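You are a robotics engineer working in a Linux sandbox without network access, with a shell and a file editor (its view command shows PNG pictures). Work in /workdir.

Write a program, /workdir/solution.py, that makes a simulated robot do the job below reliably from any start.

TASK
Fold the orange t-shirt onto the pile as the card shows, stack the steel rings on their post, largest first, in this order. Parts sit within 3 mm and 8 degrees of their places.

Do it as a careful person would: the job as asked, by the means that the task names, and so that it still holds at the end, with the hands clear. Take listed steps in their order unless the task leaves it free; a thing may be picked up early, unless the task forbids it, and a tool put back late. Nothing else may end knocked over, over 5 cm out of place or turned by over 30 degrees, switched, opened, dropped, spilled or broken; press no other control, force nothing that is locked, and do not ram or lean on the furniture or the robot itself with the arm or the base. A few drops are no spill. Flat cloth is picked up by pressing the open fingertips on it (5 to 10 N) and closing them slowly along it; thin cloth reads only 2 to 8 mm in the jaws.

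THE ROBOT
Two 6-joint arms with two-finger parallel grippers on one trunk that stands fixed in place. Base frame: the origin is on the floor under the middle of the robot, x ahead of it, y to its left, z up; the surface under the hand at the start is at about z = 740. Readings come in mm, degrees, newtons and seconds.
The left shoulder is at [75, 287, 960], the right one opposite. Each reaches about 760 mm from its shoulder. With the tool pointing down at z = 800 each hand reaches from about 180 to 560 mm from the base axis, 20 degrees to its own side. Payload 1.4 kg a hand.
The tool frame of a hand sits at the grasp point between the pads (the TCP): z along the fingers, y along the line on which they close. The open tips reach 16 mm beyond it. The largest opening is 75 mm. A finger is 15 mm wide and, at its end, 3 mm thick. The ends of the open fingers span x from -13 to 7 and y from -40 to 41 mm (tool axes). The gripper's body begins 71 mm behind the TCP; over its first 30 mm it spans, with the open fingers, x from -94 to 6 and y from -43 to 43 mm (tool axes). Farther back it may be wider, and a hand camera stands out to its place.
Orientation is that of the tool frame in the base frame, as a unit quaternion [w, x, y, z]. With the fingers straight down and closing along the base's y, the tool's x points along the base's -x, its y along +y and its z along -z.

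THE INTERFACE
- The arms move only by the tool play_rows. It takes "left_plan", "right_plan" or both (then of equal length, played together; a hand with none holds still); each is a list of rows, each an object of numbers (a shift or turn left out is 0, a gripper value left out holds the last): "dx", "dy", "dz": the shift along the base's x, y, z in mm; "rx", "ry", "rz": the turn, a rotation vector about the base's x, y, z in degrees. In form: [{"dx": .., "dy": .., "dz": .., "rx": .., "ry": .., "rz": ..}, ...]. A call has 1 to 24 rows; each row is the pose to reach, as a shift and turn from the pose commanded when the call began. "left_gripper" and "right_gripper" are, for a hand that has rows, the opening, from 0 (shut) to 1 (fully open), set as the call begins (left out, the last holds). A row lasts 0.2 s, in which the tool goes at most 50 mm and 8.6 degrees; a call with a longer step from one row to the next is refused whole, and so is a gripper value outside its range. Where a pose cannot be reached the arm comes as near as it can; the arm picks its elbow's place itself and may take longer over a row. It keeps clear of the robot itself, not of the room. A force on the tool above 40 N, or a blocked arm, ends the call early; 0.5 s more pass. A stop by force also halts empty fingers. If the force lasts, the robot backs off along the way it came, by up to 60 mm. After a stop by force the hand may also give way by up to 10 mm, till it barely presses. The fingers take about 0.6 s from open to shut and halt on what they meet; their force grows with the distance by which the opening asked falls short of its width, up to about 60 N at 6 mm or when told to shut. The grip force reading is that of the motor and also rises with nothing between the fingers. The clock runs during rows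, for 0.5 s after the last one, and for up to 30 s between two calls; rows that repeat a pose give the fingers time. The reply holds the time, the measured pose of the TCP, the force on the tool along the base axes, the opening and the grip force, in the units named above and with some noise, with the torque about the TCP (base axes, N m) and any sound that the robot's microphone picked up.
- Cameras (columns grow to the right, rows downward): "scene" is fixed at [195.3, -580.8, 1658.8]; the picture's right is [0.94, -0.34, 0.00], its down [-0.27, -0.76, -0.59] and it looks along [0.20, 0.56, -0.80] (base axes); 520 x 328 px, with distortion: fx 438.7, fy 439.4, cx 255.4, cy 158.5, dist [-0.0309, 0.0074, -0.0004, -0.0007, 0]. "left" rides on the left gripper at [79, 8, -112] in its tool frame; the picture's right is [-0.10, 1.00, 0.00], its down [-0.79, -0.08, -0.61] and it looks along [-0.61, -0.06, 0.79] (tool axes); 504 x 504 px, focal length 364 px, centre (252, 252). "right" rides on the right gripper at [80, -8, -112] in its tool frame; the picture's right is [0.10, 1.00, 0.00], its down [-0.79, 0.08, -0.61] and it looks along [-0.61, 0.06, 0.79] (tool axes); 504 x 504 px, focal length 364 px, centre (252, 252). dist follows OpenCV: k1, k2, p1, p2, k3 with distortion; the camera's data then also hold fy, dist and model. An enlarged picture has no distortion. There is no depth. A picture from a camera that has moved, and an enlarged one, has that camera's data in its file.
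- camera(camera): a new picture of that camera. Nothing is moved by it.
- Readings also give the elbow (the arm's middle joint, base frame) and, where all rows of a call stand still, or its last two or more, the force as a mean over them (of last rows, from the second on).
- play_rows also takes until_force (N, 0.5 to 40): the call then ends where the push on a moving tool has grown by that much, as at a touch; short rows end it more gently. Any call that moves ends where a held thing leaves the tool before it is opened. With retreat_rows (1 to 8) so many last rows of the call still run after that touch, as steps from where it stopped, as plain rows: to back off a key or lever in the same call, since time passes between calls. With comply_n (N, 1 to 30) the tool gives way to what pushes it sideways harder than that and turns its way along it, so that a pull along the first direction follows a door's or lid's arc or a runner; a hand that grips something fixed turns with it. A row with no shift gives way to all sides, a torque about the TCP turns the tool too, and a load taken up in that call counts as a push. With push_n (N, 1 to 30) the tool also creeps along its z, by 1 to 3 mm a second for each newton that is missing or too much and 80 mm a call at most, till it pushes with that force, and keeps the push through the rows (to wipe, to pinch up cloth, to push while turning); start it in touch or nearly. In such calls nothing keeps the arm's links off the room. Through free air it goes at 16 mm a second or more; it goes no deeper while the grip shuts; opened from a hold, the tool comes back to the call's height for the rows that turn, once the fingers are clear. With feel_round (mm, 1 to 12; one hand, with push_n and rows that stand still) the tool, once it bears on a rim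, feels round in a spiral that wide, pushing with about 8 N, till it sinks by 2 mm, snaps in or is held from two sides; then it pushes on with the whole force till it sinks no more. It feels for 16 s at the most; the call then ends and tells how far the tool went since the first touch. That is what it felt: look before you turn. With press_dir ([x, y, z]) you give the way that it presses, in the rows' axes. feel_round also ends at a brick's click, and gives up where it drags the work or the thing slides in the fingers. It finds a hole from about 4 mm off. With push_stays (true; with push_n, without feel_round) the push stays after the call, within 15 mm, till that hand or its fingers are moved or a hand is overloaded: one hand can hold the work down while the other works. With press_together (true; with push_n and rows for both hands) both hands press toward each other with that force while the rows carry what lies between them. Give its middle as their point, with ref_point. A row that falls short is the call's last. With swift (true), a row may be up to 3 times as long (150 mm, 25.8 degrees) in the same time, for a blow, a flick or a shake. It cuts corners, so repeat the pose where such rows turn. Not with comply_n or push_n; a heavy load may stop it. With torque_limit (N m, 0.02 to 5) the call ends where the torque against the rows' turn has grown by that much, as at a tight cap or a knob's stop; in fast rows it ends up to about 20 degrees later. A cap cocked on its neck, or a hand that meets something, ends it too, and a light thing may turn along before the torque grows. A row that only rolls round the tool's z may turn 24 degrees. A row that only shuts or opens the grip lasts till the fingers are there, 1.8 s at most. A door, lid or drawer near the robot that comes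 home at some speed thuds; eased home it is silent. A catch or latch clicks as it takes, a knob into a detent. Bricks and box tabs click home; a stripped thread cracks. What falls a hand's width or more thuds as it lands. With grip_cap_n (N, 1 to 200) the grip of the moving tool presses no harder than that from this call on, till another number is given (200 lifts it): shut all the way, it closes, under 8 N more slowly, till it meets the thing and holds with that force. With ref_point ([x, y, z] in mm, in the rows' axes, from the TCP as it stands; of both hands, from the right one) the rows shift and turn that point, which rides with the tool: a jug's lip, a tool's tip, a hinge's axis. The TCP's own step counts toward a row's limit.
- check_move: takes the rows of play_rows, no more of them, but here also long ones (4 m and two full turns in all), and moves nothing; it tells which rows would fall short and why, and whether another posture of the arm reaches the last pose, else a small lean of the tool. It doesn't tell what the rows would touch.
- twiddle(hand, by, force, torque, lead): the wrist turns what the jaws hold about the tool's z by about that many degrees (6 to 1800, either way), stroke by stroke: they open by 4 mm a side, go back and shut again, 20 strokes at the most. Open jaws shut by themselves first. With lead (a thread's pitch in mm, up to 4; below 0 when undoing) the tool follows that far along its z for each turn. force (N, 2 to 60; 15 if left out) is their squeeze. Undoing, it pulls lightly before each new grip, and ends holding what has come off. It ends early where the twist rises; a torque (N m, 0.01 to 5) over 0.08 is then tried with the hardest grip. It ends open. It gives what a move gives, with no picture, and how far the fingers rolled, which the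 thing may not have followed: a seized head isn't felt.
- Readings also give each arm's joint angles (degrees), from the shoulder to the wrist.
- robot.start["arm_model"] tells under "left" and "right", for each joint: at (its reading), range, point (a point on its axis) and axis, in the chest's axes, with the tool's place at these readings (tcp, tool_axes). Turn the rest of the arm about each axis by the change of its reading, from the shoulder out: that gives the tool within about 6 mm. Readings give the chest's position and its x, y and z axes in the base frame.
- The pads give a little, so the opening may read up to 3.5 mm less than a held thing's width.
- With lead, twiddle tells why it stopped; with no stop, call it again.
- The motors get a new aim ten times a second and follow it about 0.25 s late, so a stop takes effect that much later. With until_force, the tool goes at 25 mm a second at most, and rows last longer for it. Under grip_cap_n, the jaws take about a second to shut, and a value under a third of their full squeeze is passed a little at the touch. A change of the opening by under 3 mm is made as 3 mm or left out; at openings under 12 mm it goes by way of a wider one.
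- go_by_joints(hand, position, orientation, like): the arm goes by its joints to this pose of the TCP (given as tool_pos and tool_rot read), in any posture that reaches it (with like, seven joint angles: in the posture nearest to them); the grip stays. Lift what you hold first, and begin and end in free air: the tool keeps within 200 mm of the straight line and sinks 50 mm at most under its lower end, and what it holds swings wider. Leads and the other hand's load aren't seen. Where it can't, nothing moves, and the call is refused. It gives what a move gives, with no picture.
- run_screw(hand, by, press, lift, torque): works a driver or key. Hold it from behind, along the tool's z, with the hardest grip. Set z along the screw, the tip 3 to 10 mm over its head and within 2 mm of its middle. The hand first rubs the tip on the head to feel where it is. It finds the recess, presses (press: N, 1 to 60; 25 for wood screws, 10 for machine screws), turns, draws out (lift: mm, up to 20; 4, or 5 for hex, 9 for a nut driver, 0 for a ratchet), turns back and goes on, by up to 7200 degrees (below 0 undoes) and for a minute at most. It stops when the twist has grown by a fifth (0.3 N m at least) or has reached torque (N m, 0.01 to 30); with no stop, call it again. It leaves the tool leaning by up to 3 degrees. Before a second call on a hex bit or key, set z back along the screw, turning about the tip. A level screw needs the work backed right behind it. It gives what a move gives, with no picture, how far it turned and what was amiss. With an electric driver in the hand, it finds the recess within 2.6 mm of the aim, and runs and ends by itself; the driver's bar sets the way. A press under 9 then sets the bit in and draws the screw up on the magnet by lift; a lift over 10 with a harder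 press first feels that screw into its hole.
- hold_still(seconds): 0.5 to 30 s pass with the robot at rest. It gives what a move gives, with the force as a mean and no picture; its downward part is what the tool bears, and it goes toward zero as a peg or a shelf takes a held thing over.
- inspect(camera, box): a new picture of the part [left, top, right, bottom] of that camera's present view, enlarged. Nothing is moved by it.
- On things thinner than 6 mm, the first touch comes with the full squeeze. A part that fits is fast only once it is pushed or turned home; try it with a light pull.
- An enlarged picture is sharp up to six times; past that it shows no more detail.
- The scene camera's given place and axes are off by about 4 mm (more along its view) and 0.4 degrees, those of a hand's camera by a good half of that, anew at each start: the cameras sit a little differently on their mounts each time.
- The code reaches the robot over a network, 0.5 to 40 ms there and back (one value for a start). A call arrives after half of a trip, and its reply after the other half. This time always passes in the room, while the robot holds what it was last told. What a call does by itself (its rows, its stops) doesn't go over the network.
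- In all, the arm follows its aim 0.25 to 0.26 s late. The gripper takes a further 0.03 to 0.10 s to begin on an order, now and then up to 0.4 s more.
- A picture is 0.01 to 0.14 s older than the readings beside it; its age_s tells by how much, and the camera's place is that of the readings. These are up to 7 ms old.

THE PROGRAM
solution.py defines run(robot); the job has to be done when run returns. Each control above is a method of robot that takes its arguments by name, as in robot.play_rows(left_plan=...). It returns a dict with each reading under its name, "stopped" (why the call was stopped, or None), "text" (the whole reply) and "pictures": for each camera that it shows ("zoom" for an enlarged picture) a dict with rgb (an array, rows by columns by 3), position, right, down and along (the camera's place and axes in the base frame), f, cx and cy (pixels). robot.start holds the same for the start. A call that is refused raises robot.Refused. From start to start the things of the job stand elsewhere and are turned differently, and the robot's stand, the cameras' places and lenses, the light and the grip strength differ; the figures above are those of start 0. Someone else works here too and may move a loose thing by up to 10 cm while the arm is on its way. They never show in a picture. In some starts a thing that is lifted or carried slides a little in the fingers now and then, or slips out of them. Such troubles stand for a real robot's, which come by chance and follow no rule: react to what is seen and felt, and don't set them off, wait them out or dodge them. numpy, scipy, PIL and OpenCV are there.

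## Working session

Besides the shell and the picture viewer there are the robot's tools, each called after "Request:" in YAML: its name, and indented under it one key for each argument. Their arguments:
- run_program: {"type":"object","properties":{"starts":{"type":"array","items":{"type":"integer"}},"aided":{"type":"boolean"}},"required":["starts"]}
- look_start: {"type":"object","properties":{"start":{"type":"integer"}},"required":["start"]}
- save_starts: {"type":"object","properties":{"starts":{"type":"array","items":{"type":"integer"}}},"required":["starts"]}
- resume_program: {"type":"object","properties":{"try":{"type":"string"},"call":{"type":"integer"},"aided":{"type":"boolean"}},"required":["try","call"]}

Start 0 reads:
clock: 0.0
left_tool_pos: [256.6, 87.2, 1026.3]
left_tool_rot: [-0.002, 0.008, 1.0, -0.008]
left_force: [-0.7, 0.0, 0.5]
left_wrist_torque: [-0.01, -0.01, 0.01]
left_opening: 74.9
left_grip_force: 0.1
left_joint angles: [41.1, 11.4, 0.0, 81.5, 86.7, 89.2, 40.3]
left_elbow: [113.9, 251.9, 1219.2]
right_tool_pos: [252.7, -478.3, 1002.9]
right_tool_rot: [-0.003, 0.008, 1.0, -0.003]
right_force: [0.0, 0.1, 0.2]
right_wrist_torque: [0.05, -0.02, -0.01]
right_opening: 74.9
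right_grip_force: 0.1
right_joint angles: [-36.9, 5.5, 0.0, 93.6, 80.9, 90.4, -36.0]
right_elbow: [96.2, -327.3, 1223.0]
chest position: [0.1, -0.1, 960.1]
chest axes: [[1.0, 0.0, 0.0], [0.0, 1.0, 0.0], [0.0, 0.0, 1.0]]
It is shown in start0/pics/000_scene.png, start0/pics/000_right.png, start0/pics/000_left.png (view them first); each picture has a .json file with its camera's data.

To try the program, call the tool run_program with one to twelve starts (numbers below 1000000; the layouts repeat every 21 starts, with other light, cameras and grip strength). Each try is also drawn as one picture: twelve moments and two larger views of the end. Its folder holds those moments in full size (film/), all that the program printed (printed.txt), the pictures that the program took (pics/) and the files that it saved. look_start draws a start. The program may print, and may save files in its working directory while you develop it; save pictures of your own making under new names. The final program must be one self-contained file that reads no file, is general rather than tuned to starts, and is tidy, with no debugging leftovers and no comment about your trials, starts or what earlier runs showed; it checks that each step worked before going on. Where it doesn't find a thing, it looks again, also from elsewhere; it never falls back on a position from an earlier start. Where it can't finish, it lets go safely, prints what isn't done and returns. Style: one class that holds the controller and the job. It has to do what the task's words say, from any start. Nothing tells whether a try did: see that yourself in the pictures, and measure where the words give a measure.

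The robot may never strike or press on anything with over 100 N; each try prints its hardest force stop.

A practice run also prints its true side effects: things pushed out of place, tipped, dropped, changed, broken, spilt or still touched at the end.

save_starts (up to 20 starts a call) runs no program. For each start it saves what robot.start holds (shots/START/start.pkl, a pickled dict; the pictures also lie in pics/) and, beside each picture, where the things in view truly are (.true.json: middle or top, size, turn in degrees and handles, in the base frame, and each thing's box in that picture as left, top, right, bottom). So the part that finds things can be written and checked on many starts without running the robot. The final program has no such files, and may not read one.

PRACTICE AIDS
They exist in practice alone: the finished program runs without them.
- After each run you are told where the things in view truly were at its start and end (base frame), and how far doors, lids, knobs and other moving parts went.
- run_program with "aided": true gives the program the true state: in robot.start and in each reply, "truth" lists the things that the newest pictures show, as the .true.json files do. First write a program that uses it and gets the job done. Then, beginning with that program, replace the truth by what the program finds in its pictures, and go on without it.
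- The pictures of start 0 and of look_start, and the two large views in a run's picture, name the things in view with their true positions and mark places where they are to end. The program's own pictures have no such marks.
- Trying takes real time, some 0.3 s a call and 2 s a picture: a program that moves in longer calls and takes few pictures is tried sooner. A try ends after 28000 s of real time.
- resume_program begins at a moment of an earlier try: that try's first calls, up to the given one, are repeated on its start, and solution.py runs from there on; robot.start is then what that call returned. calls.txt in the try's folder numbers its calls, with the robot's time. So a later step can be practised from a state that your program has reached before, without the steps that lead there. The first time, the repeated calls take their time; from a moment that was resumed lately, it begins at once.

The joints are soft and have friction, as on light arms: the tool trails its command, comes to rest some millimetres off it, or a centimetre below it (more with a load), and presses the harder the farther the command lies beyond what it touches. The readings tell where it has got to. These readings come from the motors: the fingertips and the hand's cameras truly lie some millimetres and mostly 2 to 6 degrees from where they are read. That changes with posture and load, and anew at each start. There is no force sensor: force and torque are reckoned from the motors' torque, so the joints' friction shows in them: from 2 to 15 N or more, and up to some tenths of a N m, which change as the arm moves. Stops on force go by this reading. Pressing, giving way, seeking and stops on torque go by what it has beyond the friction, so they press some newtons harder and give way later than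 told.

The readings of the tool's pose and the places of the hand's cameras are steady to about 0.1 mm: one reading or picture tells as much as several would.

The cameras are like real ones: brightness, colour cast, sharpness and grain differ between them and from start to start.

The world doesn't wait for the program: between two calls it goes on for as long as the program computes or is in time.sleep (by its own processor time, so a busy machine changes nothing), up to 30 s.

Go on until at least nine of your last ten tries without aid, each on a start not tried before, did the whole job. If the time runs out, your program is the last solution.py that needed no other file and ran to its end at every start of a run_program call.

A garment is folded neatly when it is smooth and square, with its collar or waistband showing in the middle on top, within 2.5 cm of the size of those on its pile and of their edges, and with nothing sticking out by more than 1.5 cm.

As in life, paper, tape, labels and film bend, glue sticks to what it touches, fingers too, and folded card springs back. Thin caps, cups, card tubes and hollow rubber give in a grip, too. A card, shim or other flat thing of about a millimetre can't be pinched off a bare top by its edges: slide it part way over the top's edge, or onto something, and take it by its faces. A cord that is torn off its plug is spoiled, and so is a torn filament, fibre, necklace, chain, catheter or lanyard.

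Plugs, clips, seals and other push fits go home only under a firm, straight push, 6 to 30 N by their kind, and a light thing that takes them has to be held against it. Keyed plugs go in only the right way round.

```bash
cd /workdir; ls -laR . | head -50; for f in start0/pics/*.json; do echo $f; cat $f; echo; done; nproc; free -g; python3 -c "import cv2, scipy, numpy; print(cv2.__version__, scipy.__version__, numpy.__version__)"; pip list 2>/dev/null
```

```text
.:
total 16
drwxr-xr-x  4 agent agent 4096 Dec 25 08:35 .
drwxr-xr-x 22 root  root  4096 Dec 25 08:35 ..
drwxr-xr-x  2 agent agent 4096 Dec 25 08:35 pics
drwxr-xr-x  3 agent agent 4096 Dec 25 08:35 start0

./pics:
total 8
drwxr-xr-x 2 agent agent 4096 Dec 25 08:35 .
drwxr-xr-x 4 agent agent 4096 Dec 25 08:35 ..

./start0:
total 12
drwxr-xr-x 3 agent agent 4096 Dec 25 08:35 .
drwxr-xr-x 4 agent agent 4096 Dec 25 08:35 ..
drwxr-xr-x 2 agent agent 4096 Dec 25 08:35 pics

./start0/pics:
total 904
drwxr-xr-x 2 agent agent   4096 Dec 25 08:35 .
drwxr-xr-x 3 agent agent   4096 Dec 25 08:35 ..
-rw-r--r-- 1 agent agent    197 Jan  1  1970 000_left.json
-rw-r--r-- 1 agent agent 314445 Jan  1  1970 000_left.png
-rw-r--r-- 1 agent agent    198 Jan  1  1970 000_right.json
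-rw-r--r-- 1 agent agent 330003 Jan  1  1970 000_right.png
-rw-r--r-- 1 agent agent    276 Jan  1  1970 000_scene.json
-rw-r--r-- 1 agent agent 256657 Jan  1  1970 000_scene.png
start0/pics/000_left.json
{"position": [178.4, 97.3, 1139.1], "right": [0.1117, 0.9937, -0.0145], "down": [0.7887, -0.0798, 0.6096], "along": [0.6045, -0.0795, -0.7927], "f": 363.6, "cx": 252.0, "cy": 252.0, "age_s": 0.037}
start0/pics/000_right.json
{"position": [174.1, -483.8, 1115.0], "right": [-0.0822, 0.9967, -0.0039], "down": [0.7915, 0.0676, 0.6073], "along": [0.6056, 0.0467, -0.7944], "f": 363.6, "cx": 252.0, "cy": 252.0, "age_s": 0.029}
start0/pics/000_scene.json
{"position": [195.3, -580.8, 1658.8], "right": [0.942, -0.3356, 0.0], "down": [-0.2698, -0.7573, -0.5947], "along": [0.1996, 0.5602, -0.8039], "f": 438.7, "cx": 255.4, "cy": 158.5, "fy": 439.4, "dist": [-0.0309, 0.0074, -0.0004, -0.0007, 0], "model": "radial", "age_s": 0.038}
2
               total        used        free      shared  buff/cache   available
Mem:               3           0           3           0           0           3
Swap:              0           0           0
4.12.0 1.16.1 2.3.5
```

View /workdir/start0/pics/000_scene.png

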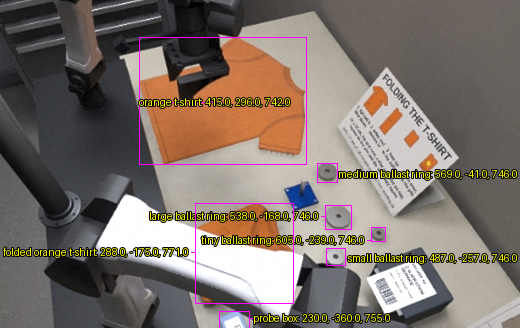

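View /workdir/start0/pics/000_right.png

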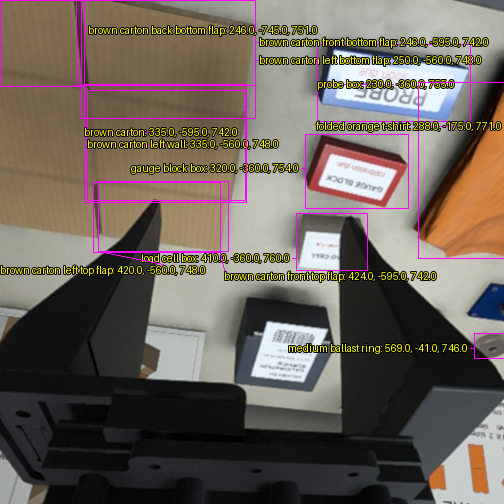

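View /workdir/start0/pics/000_left.png

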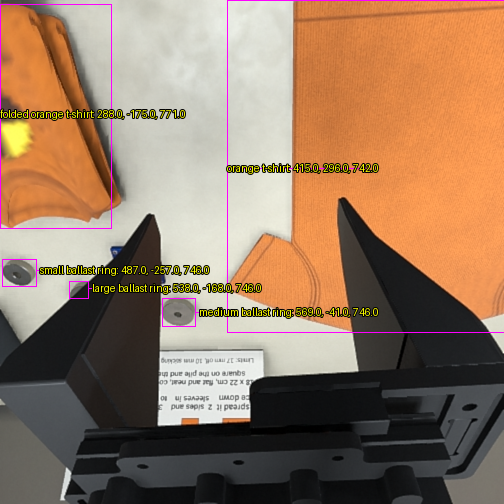

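Request:
save_starts:
  starts: [0,1,2,3,4,5,6,7,8,9,10,11,12,13,14,15,16,17,18,19]

```text
shots/0: start.pkl, pics/000_scene.true.json, pics/000_right.true.json, pics/000_left.true.json
shots/1: start.pkl, pics/000_scene.true.json, pics/000_right.true.json, pics/000_left.true.json
shots/2: start.pkl, pics/000_scene.true.json, pics/000_right.true.json, pics/000_left.true.json
shots/3: start.pkl, pics/000_scene.true.json, pics/000_right.true.json, pics/000_left.true.json
shots/4: start.pkl, pics/000_scene.true.json, pics/000_right.true.json, pics/000_left.true.json
shots/5: start.pkl, pics/000_scene.true.json, pics/000_right.true.json, pics/000_left.true.json
shots/6: start.pkl, pics/000_scene.true.json, pics/000_right.true.json, pics/000_left.true.json
shots/7: start.pkl, pics/000_scene.true.json, pics/000_right.true.json, pics/000_left.true.json
shots/8: start.pkl, pics/000_scene.true.json, pics/000_right.true.json, pics/000_left.true.json
shots/9: start.pkl, pics/000_scene.true.json, pics/000_right.true.json, pics/000_left.true.json
shots/10: start.pkl, pics/000_scene.true.json, pics/000_right.true.json, pics/000_left.true.json
shots/11: start.pkl, pics/000_scene.true.json, pics/000_right.true.json, pics/000_left.true.json
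shots/12: start.pkl, pics/000_scene.true.json, pics/000_right.true.json, pics/000_left.true.json
shots/13: start.pkl, pics/000_scene.true.json, pics/000_right.true.json, pics/000_left.true.json
shots/14: start.pkl, pics/000_scene.true.json, pics/000_right.true.json, pics/000_left.true.json
shots/15: start.pkl, pics/000_scene.true.json, pics/000_right.true.json, pics/000_left.true.json
shots/16: start.pkl, pics/000_scene.true.json, pics/000_right.true.json, pics/000_left.true.json
shots/17: start.pkl, pics/000_scene.true.json, pics/000_right.true.json, pics/000_left.true.json
shots/18: start.pkl, pics/000_scene.true.json, pics/000_right.true.json, pics/000_left.true.json
shots/19: start.pkl, pics/000_scene.true.json, pics/000_right.true.json, pics/000_left.true.json
```

```bash
cd /workdir; cat > solution.py <<'E'
import numpy as np, cv2
def run(robot):
    print(robot.start.keys())
    for k,v in robot.start.items():
        if k!='pictures': print(k, v)
    for i,box in enumerate([[330,60,470,220],[120,20,320,180],[270,150,400,280],[180,190,310,320]]):
        r=robot.inspect(camera='scene', box=box)
        print(r.keys(), r['text'])
        p=r['pictures']['zoom']
        print({k:v for k,v in p.items() if k!='rgb'}, p['rgb'].shape)
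E
```

```text
(no output)
```

Request:
run_program:
  starts: [0]
  aided: true

```text
start 0: the program ran to its end; ended at 0 s after 4 calls; force stops 0; side effects: none; picture: runs/002_start0/film.png
truly, at the start (base frame, mm): orange t-shirt middle [415.0, 296.0, 742.0], its own corners (two of the hem, then the upper outer ends) [[185.0, 127.0, 742.0], [182.0, 460.0, 742.0], [527.0, 550.0, 743.0], [533.0, 45.0, 743.0]], the middle of its top edge [618.0, 298.0, 742.0], 100% lying open; large ballast ring middle [538.0, -168.0, 746.0], turned -92.0 degrees; medium ballast ring middle [569.0, -41.0, 746.0], turned -77.0 degrees; small ballast ring middle [487.0, -257.0, 746.0], turned 135.0 degrees; tiny ballast ring middle [605.0, -239.0, 746.0], turned 64.0 degrees; brown carton left bottom flap middle [250.0, -560.0, 748.0], turned to 0.0 degrees (shut 90.0, open 0.0); probe box middle [230.0, -360.0, 755.0], turned -87.0 degrees; brown carton left wall middle [335.0, -560.0, 748.0], turned to 2.0 degrees (shut 90.0, open 0.0); gauge block box middle [320.0, -360.0, 754.0], turned -94.0 degrees; brown carton front bottom flap middle [246.0, -595.0, 742.0], turned to 0.0 degrees (shut 90.0, open 0.0); brown carton middle [335.0, -595.0, 742.0], turned -90.0 degrees; load cell box middle [410.0, -360.0, 760.0], turned -85.0 degrees; brown carton left top flap middle [420.0, -560.0, 748.0], turned to 0.0 degrees (shut 90.0, open 0.0); brown carton front top flap middle [424.0, -595.0, 742.0], turned to 0.0 degrees (shut 90.0, open 0.0); brown carton back bottom flap middle [246.0, -745.0, 751.0], turned to 0.0 degrees (shut 90.0, open 0.0); folded orange t-shirt middle [288.0, -175.0, 771.0], turned -87.0 degrees
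truly, at the end (base frame, mm): orange t-shirt middle [415.0, 296.0, 742.0], its own corners (two of the hem, then the upper outer ends) [[185.0, 127.0, 742.0], [182.0, 460.0, 742.0], [527.0, 550.0, 743.0], [533.0, 45.0, 743.0]], the middle of its top edge [618.0, 298.0, 742.0], 100% lying open; large ballast ring middle [538.0, -168.0, 746.0], turned -92.0 degrees; medium ballast ring middle [569.0, -41.0, 746.0], turned -77.0 degrees; small ballast ring middle [487.0, -257.0, 746.0], turned 135.0 degrees; tiny ballast ring middle [605.0, -239.0, 746.0], turned 64.0 degrees; brown carton left bottom flap middle [250.0, -560.0, 748.0], turned to 0.0 degrees (shut 90.0, open 0.0); probe box middle [230.0, -360.0, 755.0], turned -87.0 degrees; brown carton left wall middle [335.0, -560.0, 748.0], turned to 2.0 degrees (shut 90.0, open 0.0); gauge block box middle [320.0, -360.0, 754.0], turned -94.0 degrees; brown carton front bottom flap middle [246.0, -595.0, 742.0], turned to 0.0 degrees (shut 90.0, open 0.0); brown carton middle [335.0, -595.0, 742.0], turned -90.0 degrees; load cell box middle [410.0, -360.0, 760.0], turned -85.0 degrees; brown carton left top flap middle [420.0, -560.0, 748.0], turned to 0.0 degrees (shut 90.0, open 0.0); brown carton front top flap middle [424.0, -595.0, 742.0], turned to 0.0 degrees (shut 90.0, open 0.0); brown carton back bottom flap middle [246.0, -745.0, 751.0], turned to 0.0 degrees (shut 90.0, open 0.0); folded orange t-shirt middle [288.0, -175.0, 771.0], turned -87.0 degrees
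truly, parts that move: brown carton left bottom flap turns from 90 (shut) to 0 (open) degrees: 0 at the start, 0 to 0 on the way, 0 at the end; brown carton left wall turns from 90 (shut) to 0 (open) degrees: 2 at the start, 2 to 2 on the way, 2 at the end; brown carton front bottom flap turns from 90 (shut) to 0 (open) degrees: 0 at the start, 0 to 0 on the way, 0 at the end; brown carton left top flap turns from 90 (shut) to 0 (open) degrees: 0 at the start, 0 to 0 on the way, 0 at the end; brown carton front top flap turns from 90 (shut) to 0 (open) degrees: 0 at the start, 0 to 0 on the way, 0 at the end; brown carton back bottom flap turns from 90 (shut) to 0 (open) degrees: 0 at the start, 0 to 0 on the way, 0 at the end
0.0045, 0.0152, 0.9999]], 'slides': [False, False, False, False, False, False, False], 'tcp': [256.6, 87.3, 66.3], 'tool_axes': [[-0.9999, 0.0149, 0.0042], [0.0148, 0.9998, -0.0153], [-0.0045, -0.0152, -0.9999]]}, 'right': {'at': [-36.88, 5.53, 0.0, 93.64, 80.87, 90.41, -35.95], 'range': [[-148.0, 173.0], [-88.0, 118.0], [0.0, 0.0], [2.0, 175.0], [-88.0, 88.0], [2.0, 178.0], [-118.0, 118.0]], 'point': [[60.0, -300.0, -40.9], [76.0, -312.0, 0.0], [76.0, -312.0, 0.0], [96.3, -327.2, 262.8], [297.5, -478.1, 283.0], [329.0, -501.8, 208.9], [297.2, -478.3, 173.7]], 'axis': [[0.0, 0.0, 1.0], [0.6001, 0.7999, 0.0], [0.0, 0.0, 0.0], [0.6001, 0.7999, 0.0], [0.6001, 0.7999, 0.0], [-0.7999, 0.6001, 0.0008], [-0.0049, -0.0052, -1.0]], 'slides': [False, False, False, False, False, False, False], 'tcp': [252.6, -478.3, 42.9], 'tool_axes': [[-0.9999, 0.0161, 0.0048], [0.0161, 0.9999, -0.0053], [-0.0049, -0.0052, -1.0]]}}
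dict_keys(['stopped', 'text', '2.03 times; it has an f, cx and cy of its own', 'truth', 'pictures']) 2.03 times; it has an f, cx and cy of its own
{'position': array([ 195.3, -580.8, 1658.8]), 'right': array([ 0.942 , -0.3356,  0.    ]), 'down': array([-0.2698, -0.7573, -0.5947]), 'along': array([ 0.1996,  0.5602, -0.8039]), 'f': 891.2, 'cx': -36.0, 'cy': 201.5, 'age_s': 0.042} (327, 520, 3)
dict_keys(['stopped', 'text', '2.04 times; it has an f, cx and cy of its own', 'truth', 'pictures']) 2.04 times; it has an f, cx and cy of its own
{'position': array([ 195.3, -580.8, 1658.8]), 'right': array([ 0.942 , -0.3356,  0.    ]), 'down': array([-0.2698, -0.7573, -0.5947]), 'along': array([ 0.1996,  0.5602, -0.8039]), 'f': 895.0, 'cx': 332.4, 'cy': 283.4, 'age_s': 0.092} (327, 520, 3)
dict_keys(['stopped', 'text', '2.51 times; it has an f, cx and cy of its own', 'truth', 'pictures']) 2.51 times; it has an f, cx and cy of its own
{'position': array([ 195.3, -580.8, 1658.8]), 'right': array([ 0.942 , -0.3356,  0.    ]), 'down': array([-0.2698, -0.7573, -0.5947]), 'along': array([ 0.1996,  0.5602, -0.8039]), 'f': 1099.6, 'cx': 59.2, 'cy': 21.2, 'age_s': 0.065} (327, 520, 3)
dict_keys(['stopped', 'text', '2.51 times; it has an f, cx and cy of its own', 'truth', 'pictures']) 2.51 times; it has an f, cx and cy of its own
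{'position': array([ 195.3, -580.8, 1658.8]), 'right': array([ 0.942 , -0.3356,  0.    ]), 'down': array([-0.2698, -0.7573, -0.5947]), 'along': array([ 0.1996,  0.5602, -0.8039]), 'f': 1099.6, 'cx': 286.0, 'cy': -79.0, 'age_s': 0.039} (327, 520, 3)
```

```bash
cd /workdir; ls -R runs/002_start0 | head -40; cat runs/002_start0/printed.txt | cut -c1-3000; cat runs/002_start0/calls.txt; cat shots/0/pics/000_scene.true.json
```

```text
runs/002_start0:
calls.txt
film
film.png
pics
printed.txt
solution.py

runs/002_start0/film:
00_0s.png
01_0s.png
02_0s.png
03_0s.png
04_0s.png
05_0s.png
06_0s.png
07_0s.png
08_0s.png
09_0s.png
10_0s.png
11_0s.png

runs/002_start0/pics:
000_left.json
000_left.png
000_right.json
000_right.png
000_scene.json
000_scene.png
001_zoom.json
001_zoom.png
002_zoom.json
002_zoom.png
003_zoom.json
003_zoom.png
004_zoom.json
004_zoom.png
dict_keys(['stopped', 'text', 'clock', 'left_tool_pos', 'left_tool_rot', 'left_force', 'left_wrist_torque', 'left_opening', 'left_grip_force', 'left_joint angles', 'left_elbow', 'right_tool_pos', 'right_tool_rot', 'right_force', 'right_wrist_torque', 'right_opening', 'right_grip_force', 'right_joint angles', 'right_elbow', 'chest position', 'chest axes', 'truth', 'pictures', 'arm_model'])
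stopped None
text clock: 0.0
left_tool_pos: [256.6, 87.2, 1026.3]
left_tool_rot: [-0.002, 0.008, 1.0, -0.008]
left_force: [-0.7, 0.0, 0.5]
left_wrist_torque: [-0.01, -0.01, 0.01]
left_opening: 74.9
left_grip_force: 0.1
left_joint angles: [41.1, 11.4, 0.0, 81.5, 86.7, 89.2, 40.3]
left_elbow: [113.9, 251.9, 1219.2]
right_tool_pos: [252.7, -478.3, 1002.9]
right_tool_rot: [-0.003, 0.008, 1.0, -0.003]
right_force: [0.0, 0.1, 0.2]
right_wrist_torque: [0.05, -0.02, -0.01]
right_opening: 74.9
right_grip_force: 0.1
right_joint angles: [-36.9, 5.5, 0.0, 93.6, 80.9, 90.4, -36.0]
right_elbow: [96.2, -327.3, 1223.0]
chest position: [0.1, -0.1, 960.1]
chest axes: [[1.0, 0.0, 0.0], [0.0, 1.0, 0.0], [0.0, 0.0, 1.0]]
clock 0.0
left_tool_pos [256.6, 87.2, 1026.3]
left_tool_rot [-0.002, 0.008, 1.0, -0.008]
left_force [-0.7, 0.0, 0.5]
left_wrist_torque [-0.01, -0.01, 0.01]
left_opening 74.9
left_grip_force 0.1
left_joint angles [41.1, 11.4, 0.0, 81.5, 86.7, 89.2, 40.3]
left_elbow [113.9, 251.9, 1219.2]
right_tool_pos [252.7, -478.3, 1002.9]
right_tool_rot [-0.003, 0.008, 1.0, -0.003]
right_force [0.0, 0.1, 0.2]
right_wrist_torque [0.05, -0.02, -0.01]
right_opening 74.9
right_grip_force 0.1
right_joint angles [-36.9, 5.5, 0.0, 93.6, 80.9, 90.4, -36.0]
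right_elbow [96.2, -327.3, 1223.0]
chest position [0.1, -0.1, 960.1]
chest axes [[1.0, 0.0, 0.0], [0.0, 1.0, 0.0], [0.0, 0.0, 1.0]]
truth [{'name': 'orange t-shirt', 'centre': [415.0, 296.0, 742.0], 'corners': [[182.0, 460.0, 742.0], [185.0, 127.0, 742.0], [533.0, 45.0, 743.0], [527.0, 550.0, 743.0]], 'top_z': 748.0, 'own_corners': [[185.0, 127.0, 742.0], [182.0, 460.0, 742.0], [527.0, 550.0, 743.0], [533.0, 45.0, 743.0]], 'lies_open': 1.0, 'neck': [618.0, 298.0, 742.0]}, {'name': 'large ballast ring', 'centre': [538.0, -168.0, 746.0], 'size': [58.0, 58.0, 12.0], 'yaw': -92.0, 'tilt': 0, 'foot_top_z': [740.0, 752.0]}, {'name': 'medium ballast ring', 'centre': [569.0, -41.0, 746.0], 'size': [49.0, 49.0, 12.0], 'yaw': -77.0, 'tilt': 0, 'foot_top_z': [740.0, 752.0]}, {'name': 'small ballast ring', 'centre': [487.0, -257.0, 746.0], 'size': [40.0, 40.0, 12.0], 'yaw': 135.0, 'tilt': 0, 'foot_top_z': [740.0, 752.0]}, {'name': 'tiny ballast ring', 'centre': [605.0, -239.0, 746.0], 'size': [31.0, 31.0, 12.0], 'yaw': 64.0, 'tilt': 0, 'foot_top_z': [740.0, 752.0]}, {'name': 'brown carton left bottom flap', 'centre': [250.0, -560.0, 748.0], 'handles': [[220.0, -584.0, 749.0]], 'moves': 'turns', 'axis': [0.0, -1.0, 0.03], 'pivot': [288.0, -560.0, 748.0], 'now': 0.0, 'shut_open': [90.0, 0.0]}, {'name': 'probe box', 'centre': [230.0, -360.0, 755.0], 'size': [120.0, 45.0, 30.0], 'yaw': -87.0, 'tilt': 0, 'foot_top_z': [740.0, 770.0]}, {'name': 'brown carton left wall', 'centre': [335.0, -560.0, 748.0], 'moves': 'turns', 'axis': [-1.0, 0.0, 0.0], 'pivot': [335.0, -635.0, 749.0], 'now': 2.0, 'shut_open': [90.0, 0.0]}, {'name': 'gauge block box', 'centre': [320.0, -360.0, 754.0], 'size': [90.0, 52.0, 28.0], 'yaw': -94.0, 'tilt': 0, 'foot_top_z': [740.0, 768.0]}, {'name': 'brown carton front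 bottom flap', 'centre': [246.0, -595.0, 742.0], 'handles': [[216.0, -559.0, 742.0]], 'moves': 'turns', 'axis': [0.0, 1.0, 0.0], 'pivot': [284.0, -595.0, 742.0], 'now': 0.0, 'shut_open': [90.0, 0.0]}, {'name': 'brown carton', 'centre': [335.0, -595.0, 742.0], 'size': [220.0, 101.0, 4.0], 'yaw': -90.0, 'tilt': 0, 'foot_top_z': [740.0, 743.0]}, {'name': 'load cell box', 'centre': [410.0, -360.0, 760.0], 'size': [70.0, 52.0, 40.0], 'yaw': -85.0, 'tilt': 0, 'foot_top_z': [740.0, 780.0]}, {'name': 'brown carton left top flap', 'centre': [420.0, -560.0, 748.0], 'handles': [[450.0, -560.0, 748.0]], 'moves': 'turns', 'axis': [0.0, 1.0, -0.03], 'pivot': [382.0, -560.0, 748.0], 'now': 0.0, 'shut_open': [90.0, 0.0]}, {'name': 'brown carton front top flap', 'centre': [424.0, -595.0, 742.0], 'handles': [[454.0, -595.0, 742.0]], 'moves': 'turns', 'axis': [0.0, -1.0, 0.0], 'pivot': [386.0, -595.0, 742.0], 'now': 0.0, 'shut_open': [90.0, 0.0]}, {'name': 'brown carton back bottom flap', 'centre': [246.0, -745.0, 751.0], 'handles': [[216.0, -781.0, 751.0]], 'moves': 'turns', 'axis': [0.0, -1.0, 0.0], 'pivot': [284.0, -745.0, 751.0], 'now': 0.0, 'shut_open': [90.0, 0.0]}, {'name': 'folded orange t-shirt', 'centre': [288.0, -175.0, 771.0], 'size': [189.0, 229.0, 21.0], 'yaw': -87.0, 'tilt': 0, 'foot_top_z': [761.0, 782.0]}]
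arm_model {'left': {'at': [41.14, 11.42, 0.0, 81.46, 86.74, 89.18, 40.29], 'range': [[-148.0, 173.0], [-88.0, 118.0], [0.0, 0.0], [2.0, 175.0], [-88.0, 88.0], [2.0, 178.0], [-118.0, 118.0]], 'point': [[60.0, 300.0, -40.9], [75.0, 286.8, 0.0], [75.0, 286.8, 0.0], [114.4, 252.4, 258.8], [301.0, 89.5, 306.4], [331.1, 63.2, 232.6], [301.2, 88.6, 197.1]], 'axis': [[0.0, 0.0, -1.0], [0.6579, 0.7531, 0.0], [0.0, 0.0, 0.0], [0.6579, 0.7531, 0.0], [0.6579, 0.7531, 0.0], [0.7531, -0.6579, 0.0066], [0.0045, 0.0152, 0.9999]], 'slides': [False, False, False, False, False, False, False], 'tcp': [256.6, 87.3, 66.3], 'tool_axes': [[-0.9999, 0.0149, 0.0042], [0.0148, 0.9998, -0.0153], [-0.0045, -0.0152, -0.9999]]}, 'right': {'at': [-36.88, 5.53, 0.0, 93.64, 80.87, 90.41, -35.95], 'range': [[-148.0, 173.0], [-88.0, 118.0], [0.0, 0.0], [2.0, 175.0], [-88.0, 88.0], [2.0, 178.0], [-118.0, 118.0]], 'point': [[60.0, -300.0, -40.9], [76.0, -312.0, 0.0], [76.0, -312.0, 0.0], [96.3, -327.2, 262.8], [297.5, -478.1, 283.0], [329.0, -501.8, 208.9], [297.2, -478.3, 173.7]], 'axis': [[0.0, 0.0, 1.0], [0.6001, 0.7999, 0.0], [0.0, 0.0, 0.0], [0.6001, 0.7999, 0.0], [0.6001, 0.7999, 0.0], [-0.7999, 0.6001, 0.0008], [-0.0049, -0.0052, -1.0]], 'slides': [False, False, False, False, False, False, False], 'tcp': [252.6, -478.3, 42.9], 'tool_axes': [[-0.9999, 0.0161, 0.0048], [0.0161, 0.9999, -0.0053], [-0.0049, -0.0052, -1.0]]}}
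dict_keys(['stopped', 'text', '2.03 times; it has an f, cx and cy of its own', 'truth', 'pictures']) 2.03 times; it has an f, cx and cy of its own
{'position': array([ 195.3, -580.8, 1658.8]), 'right': array([ 0.942 , -0.3356,  0.    ]), 'down': array([-0.2698, -0.7573, -0.5947]), 'along': array([ 0.1996,  0.5602, -0.8039]), 'f': 891.2, 'cx': -36.0, 'cy': 201.5, 'age_s': 0.042} (327, 520, 3)
dict_keys(['stopped', 'text', '2.04 times; it has an f, cx and cy of its own', 'truth', 'pictures']) 2.04 times; it has an f, cx and cy of its own
{'position': array([ 195.3, -580.8, 1658.8]), 'right': array([ 0.942 , -0.3356,  0.    ]), 'down': array([-0.2698, -0.7573, -0.5947]), 'along': array([ 0.1996,  0.5602, -0.8039]), 'f': 895.0, 'cx': 332.4, 'cy': 283.4, 'age_s': 0.092} (327, 520, 3)
dict_keys(['stopped', 'text', '2.51 times; it has an f, cx and cy of its own', 'truth', 'pictures']) 2.51 times; it has an f, cx and cy of its own
{'position': array([ 195.3, -580.8, 1658.8]), 'right': array([ 0.942 , -0.3356,  0.    ]), 'down': array([-0.2698, -0.7573, -0.5947]), 'along': array([ 0.1996,  0.5602, -0.8039]), 'f': 1099.6, 'cx': 59.2, 'cy': 21.2, 'age_s': 0.065} (327, 520, 3)
dict_keys(['stopped', 'text', '2.51 times; it has an f, cx and cy of its own', 'truth', 'pictures']) 2.51 times; it has an f, cx and cy of its own
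{'position': array([ 195.3, -580.8, 1658.8]), 'right': array([ 0.942 , -0.3356,  0.    ]), 'down': array([-0.2698, -0.7573, -0.5947]), 'along': array([ 0.1996,  0.5602, -0.8039]), 'f': 1099.6, 'cx': 286.0, 'cy': -79.0, 'age_s': 0.039} (327, 520, 3)
1 0.1 s inspect
2 0.1 s inspect
3 0.2 s inspect
4 0.2 s inspect
{"time_s": 0.0, "things": [{"name": "orange t-shirt", "centre": [415.0, 296.0, 742.0], "corners": [[182.0, 460.0, 742.0], [185.0, 127.0, 742.0], [533.0, 45.0, 743.0], [527.0, 550.0, 743.0]], "top_z": 748.0, "own_corners": [[185.0, 127.0, 742.0], [182.0, 460.0, 742.0], [527.0, 550.0, 743.0], [533.0, 45.0, 743.0]], "lies_open": 1.0, "neck": [618.0, 298.0, 742.0], "box": [139, 37, 306, 164]}, {"name": "large ballast ring", "centre": [538.0, -168.0, 746.0], "size": [58.0, 58.0, 12.0], "yaw": -92.0, "tilt": 0, "foot_top_z": [740.0, 752.0], "box": [325, 205, 351, 229]}, {"name": "medium ballast ring", "centre": [569.0, -41.0, 746.0], "size": [49.0, 49.0, 12.0], "yaw": -77.0, "tilt": 0, "foot_top_z": [740.0, 752.0], "box": [317, 163, 337, 182]}, {"name": "small ballast ring", "centre": [487.0, -257.0, 746.0], "size": [40.0, 40.0, 12.0], "yaw": 135.0, "tilt": 0, "foot_top_z": [740.0, 752.0], "box": [326, 248, 345, 265]}, {"name": "tiny ballast ring", "centre": [605.0, -239.0, 746.0], "size": [31.0, 31.0, 12.0], "yaw": 64.0, "tilt": 0, "foot_top_z": [740.0, 752.0], "box": [371, 227, 385, 241]}, {"name": "brown carton left bottom flap", "centre": [250.0, -560.0, 748.0], "handles": [[220.0, -584.0, 749.0]], "moves": "turns", "axis": [0.0, -1.0, 0.03], "pivot": [288.0, -560.0, 748.0], "now": 0.0, "shut_open": [90.0, 0.0]}, {"name": "probe box", "centre": [230.0, -360.0, 755.0], "size": [120.0, 45.0, 30.0], "yaw": -87.0, "tilt": 0, "foot_top_z": [740.0, 770.0], "box": [219, 311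, 249, 332]}, {"name": "brown carton left wall", "centre": [335.0, -560.0, 748.0], "moves": "turns", "axis": [-1.0, 0.0, 0.0], "pivot": [335.0, -635.0, 749.0], "now": 2.0, "shut_open": [90.0, 0.0]}, {"name": "gauge block box", "centre": [320.0, -360.0, 754.0], "size": [90.0, 52.0, 28.0], "yaw": -94.0, "tilt": 0, "foot_top_z": [740.0, 768.0]}, {"name": "brown carton front bottom flap", "centre": [246.0, -595.0, 742.0], "handles": [[216.0, -559.0, 742.0]], "moves": "turns", "axis": [0.0, 1.0, 0.0], "pivot": [284.0, -595.0, 742.0], "now": 0.0, "shut_open": [90.0, 0.0]}, {"name": "brown carton", "centre": [335.0, -595.0, 742.0], "size": [220.0, 101.0, 4.0], "yaw": -90.0, "tilt": 0, "foot_top_z": [740.0, 743.0]}, {"name": "load cell box", "centre": [410.0, -360.0, 760.0], "size": [70.0, 52.0, 40.0], "yaw": -85.0, "tilt": 0, "foot_top_z": [740.0, 780.0]}, {"name": "brown carton left top flap", "centre": [420.0, -560.0, 748.0], "handles": [[450.0, -560.0, 748.0]], "moves": "turns", "axis": [0.0, 1.0, -0.03], "pivot": [382.0, -560.0, 748.0], "now": 0.0, "shut_open": [90.0, 0.0]}, {"name": "brown carton front top flap", "centre": [424.0, -595.0, 742.0], "handles": [[454.0, -595.0, 742.0]], "moves": "turns", "axis": [0.0, -1.0, 0.0], "pivot": [386.0, -595.0, 742.0], "now": 0.0, "shut_open": [90.0, 0.0]}, {"name": "brown carton back bottom flap", "centre": [246.0, -745.0, 751.0], "handles": [[216.0, -781.0, 751.0]], "moves": "turns", "axis": [0.0, -1.0, 0.0], "pivot": [284.0, -745.0, 751.0], "now": 0.0, "shut_open": [90.0, 0.0]}, {"name": "folded orange t-shirt", "centre": [288.0, -175.0, 771.0], "size": [189.0, 229.0, 21.0], "yaw": -87.0, "tilt": 0, "foot_top_z": [761.0, 782.0], "box": [195, 203, 293, 303]}]}
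```

View /workdir/runs/002_start0/film.png

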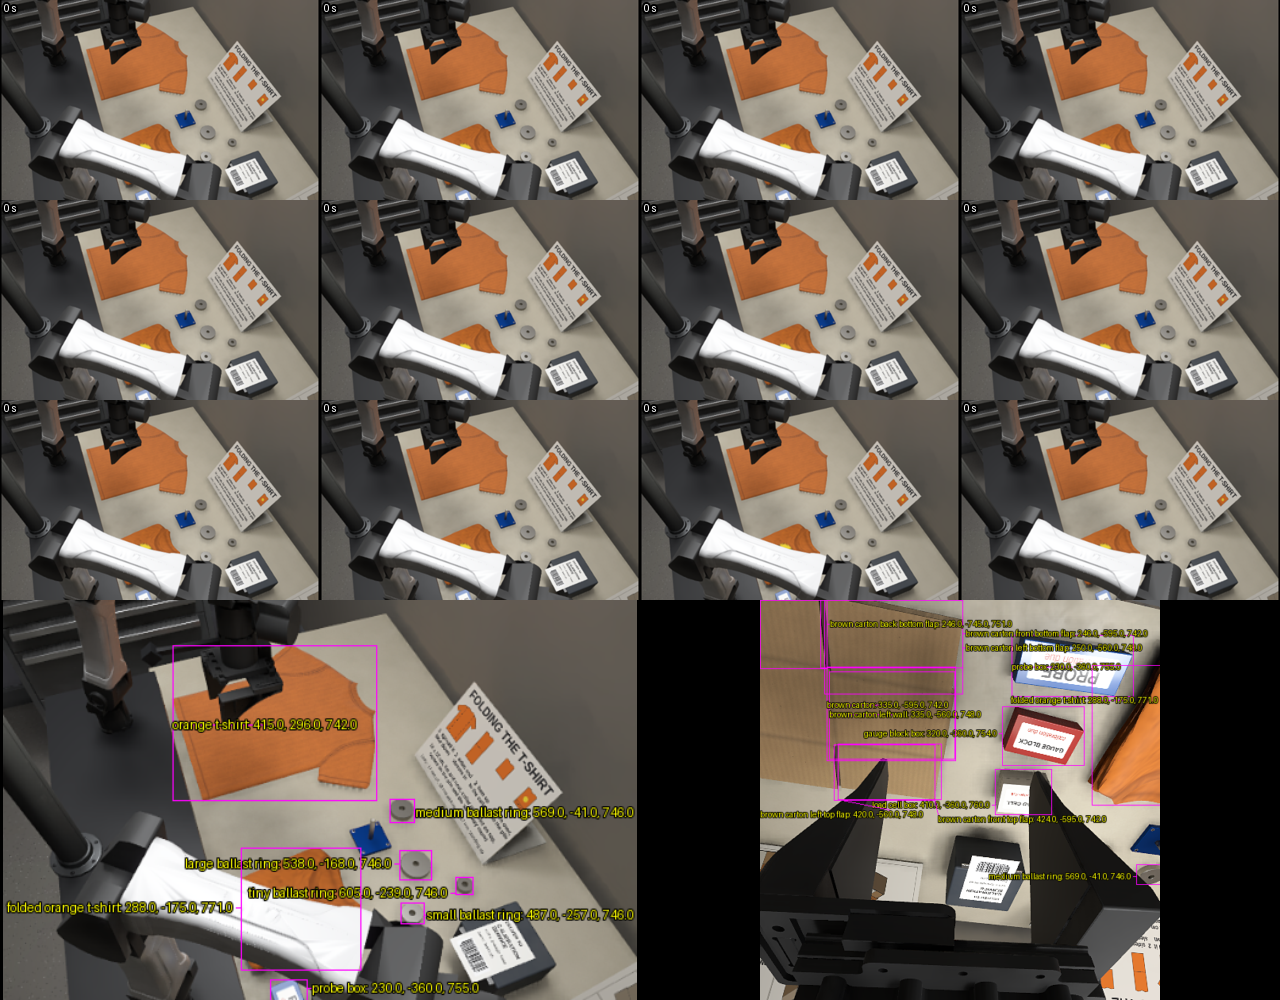

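```bash
cd /workdir; python3 -c "
import cv2,numpy as np
ims=[cv2.imread(f'runs/002_start0/pics/00{i}_zoom.png') for i in (1,2,3,4)]
m=np.vstack([np.hstack(ims[:2]),np.hstack(ims[2:])])
cv2.imwrite('pics/z.png',cv2.resize(m,None,fx=1.5,fy=1.5,interpolation=cv2.INTER_CUBIC))
ims=[cv2.imread(f'shots/{i}/pics/000_scene.png') for i in range(20)]
print([i.shape for i in ims])
for k in range(2):
  s=ims[k*12:k*12+12]
  while len(s)%3: s.append(s[0]*0)
  cv2.imwrite(f'pics/m{k}.png',np.vstack([np.hstack(s[i:i+3]) for i in range(0,len(s),3)]))
"
```

```text
[(328, 520, 3), (328, 520, 3), (328, 520, 3), (328, 520, 3), (328, 520, 3), (328, 520, 3), (328, 520, 3), (328, 520, 3), (328, 520, 3), (328, 520, 3), (328, 520, 3), (328, 520, 3), (328, 520, 3), (328, 520, 3), (328, 520, 3), (328, 520, 3), (328, 520, 3), (328, 520, 3), (328, 520, 3), (328, 520, 3)]
```

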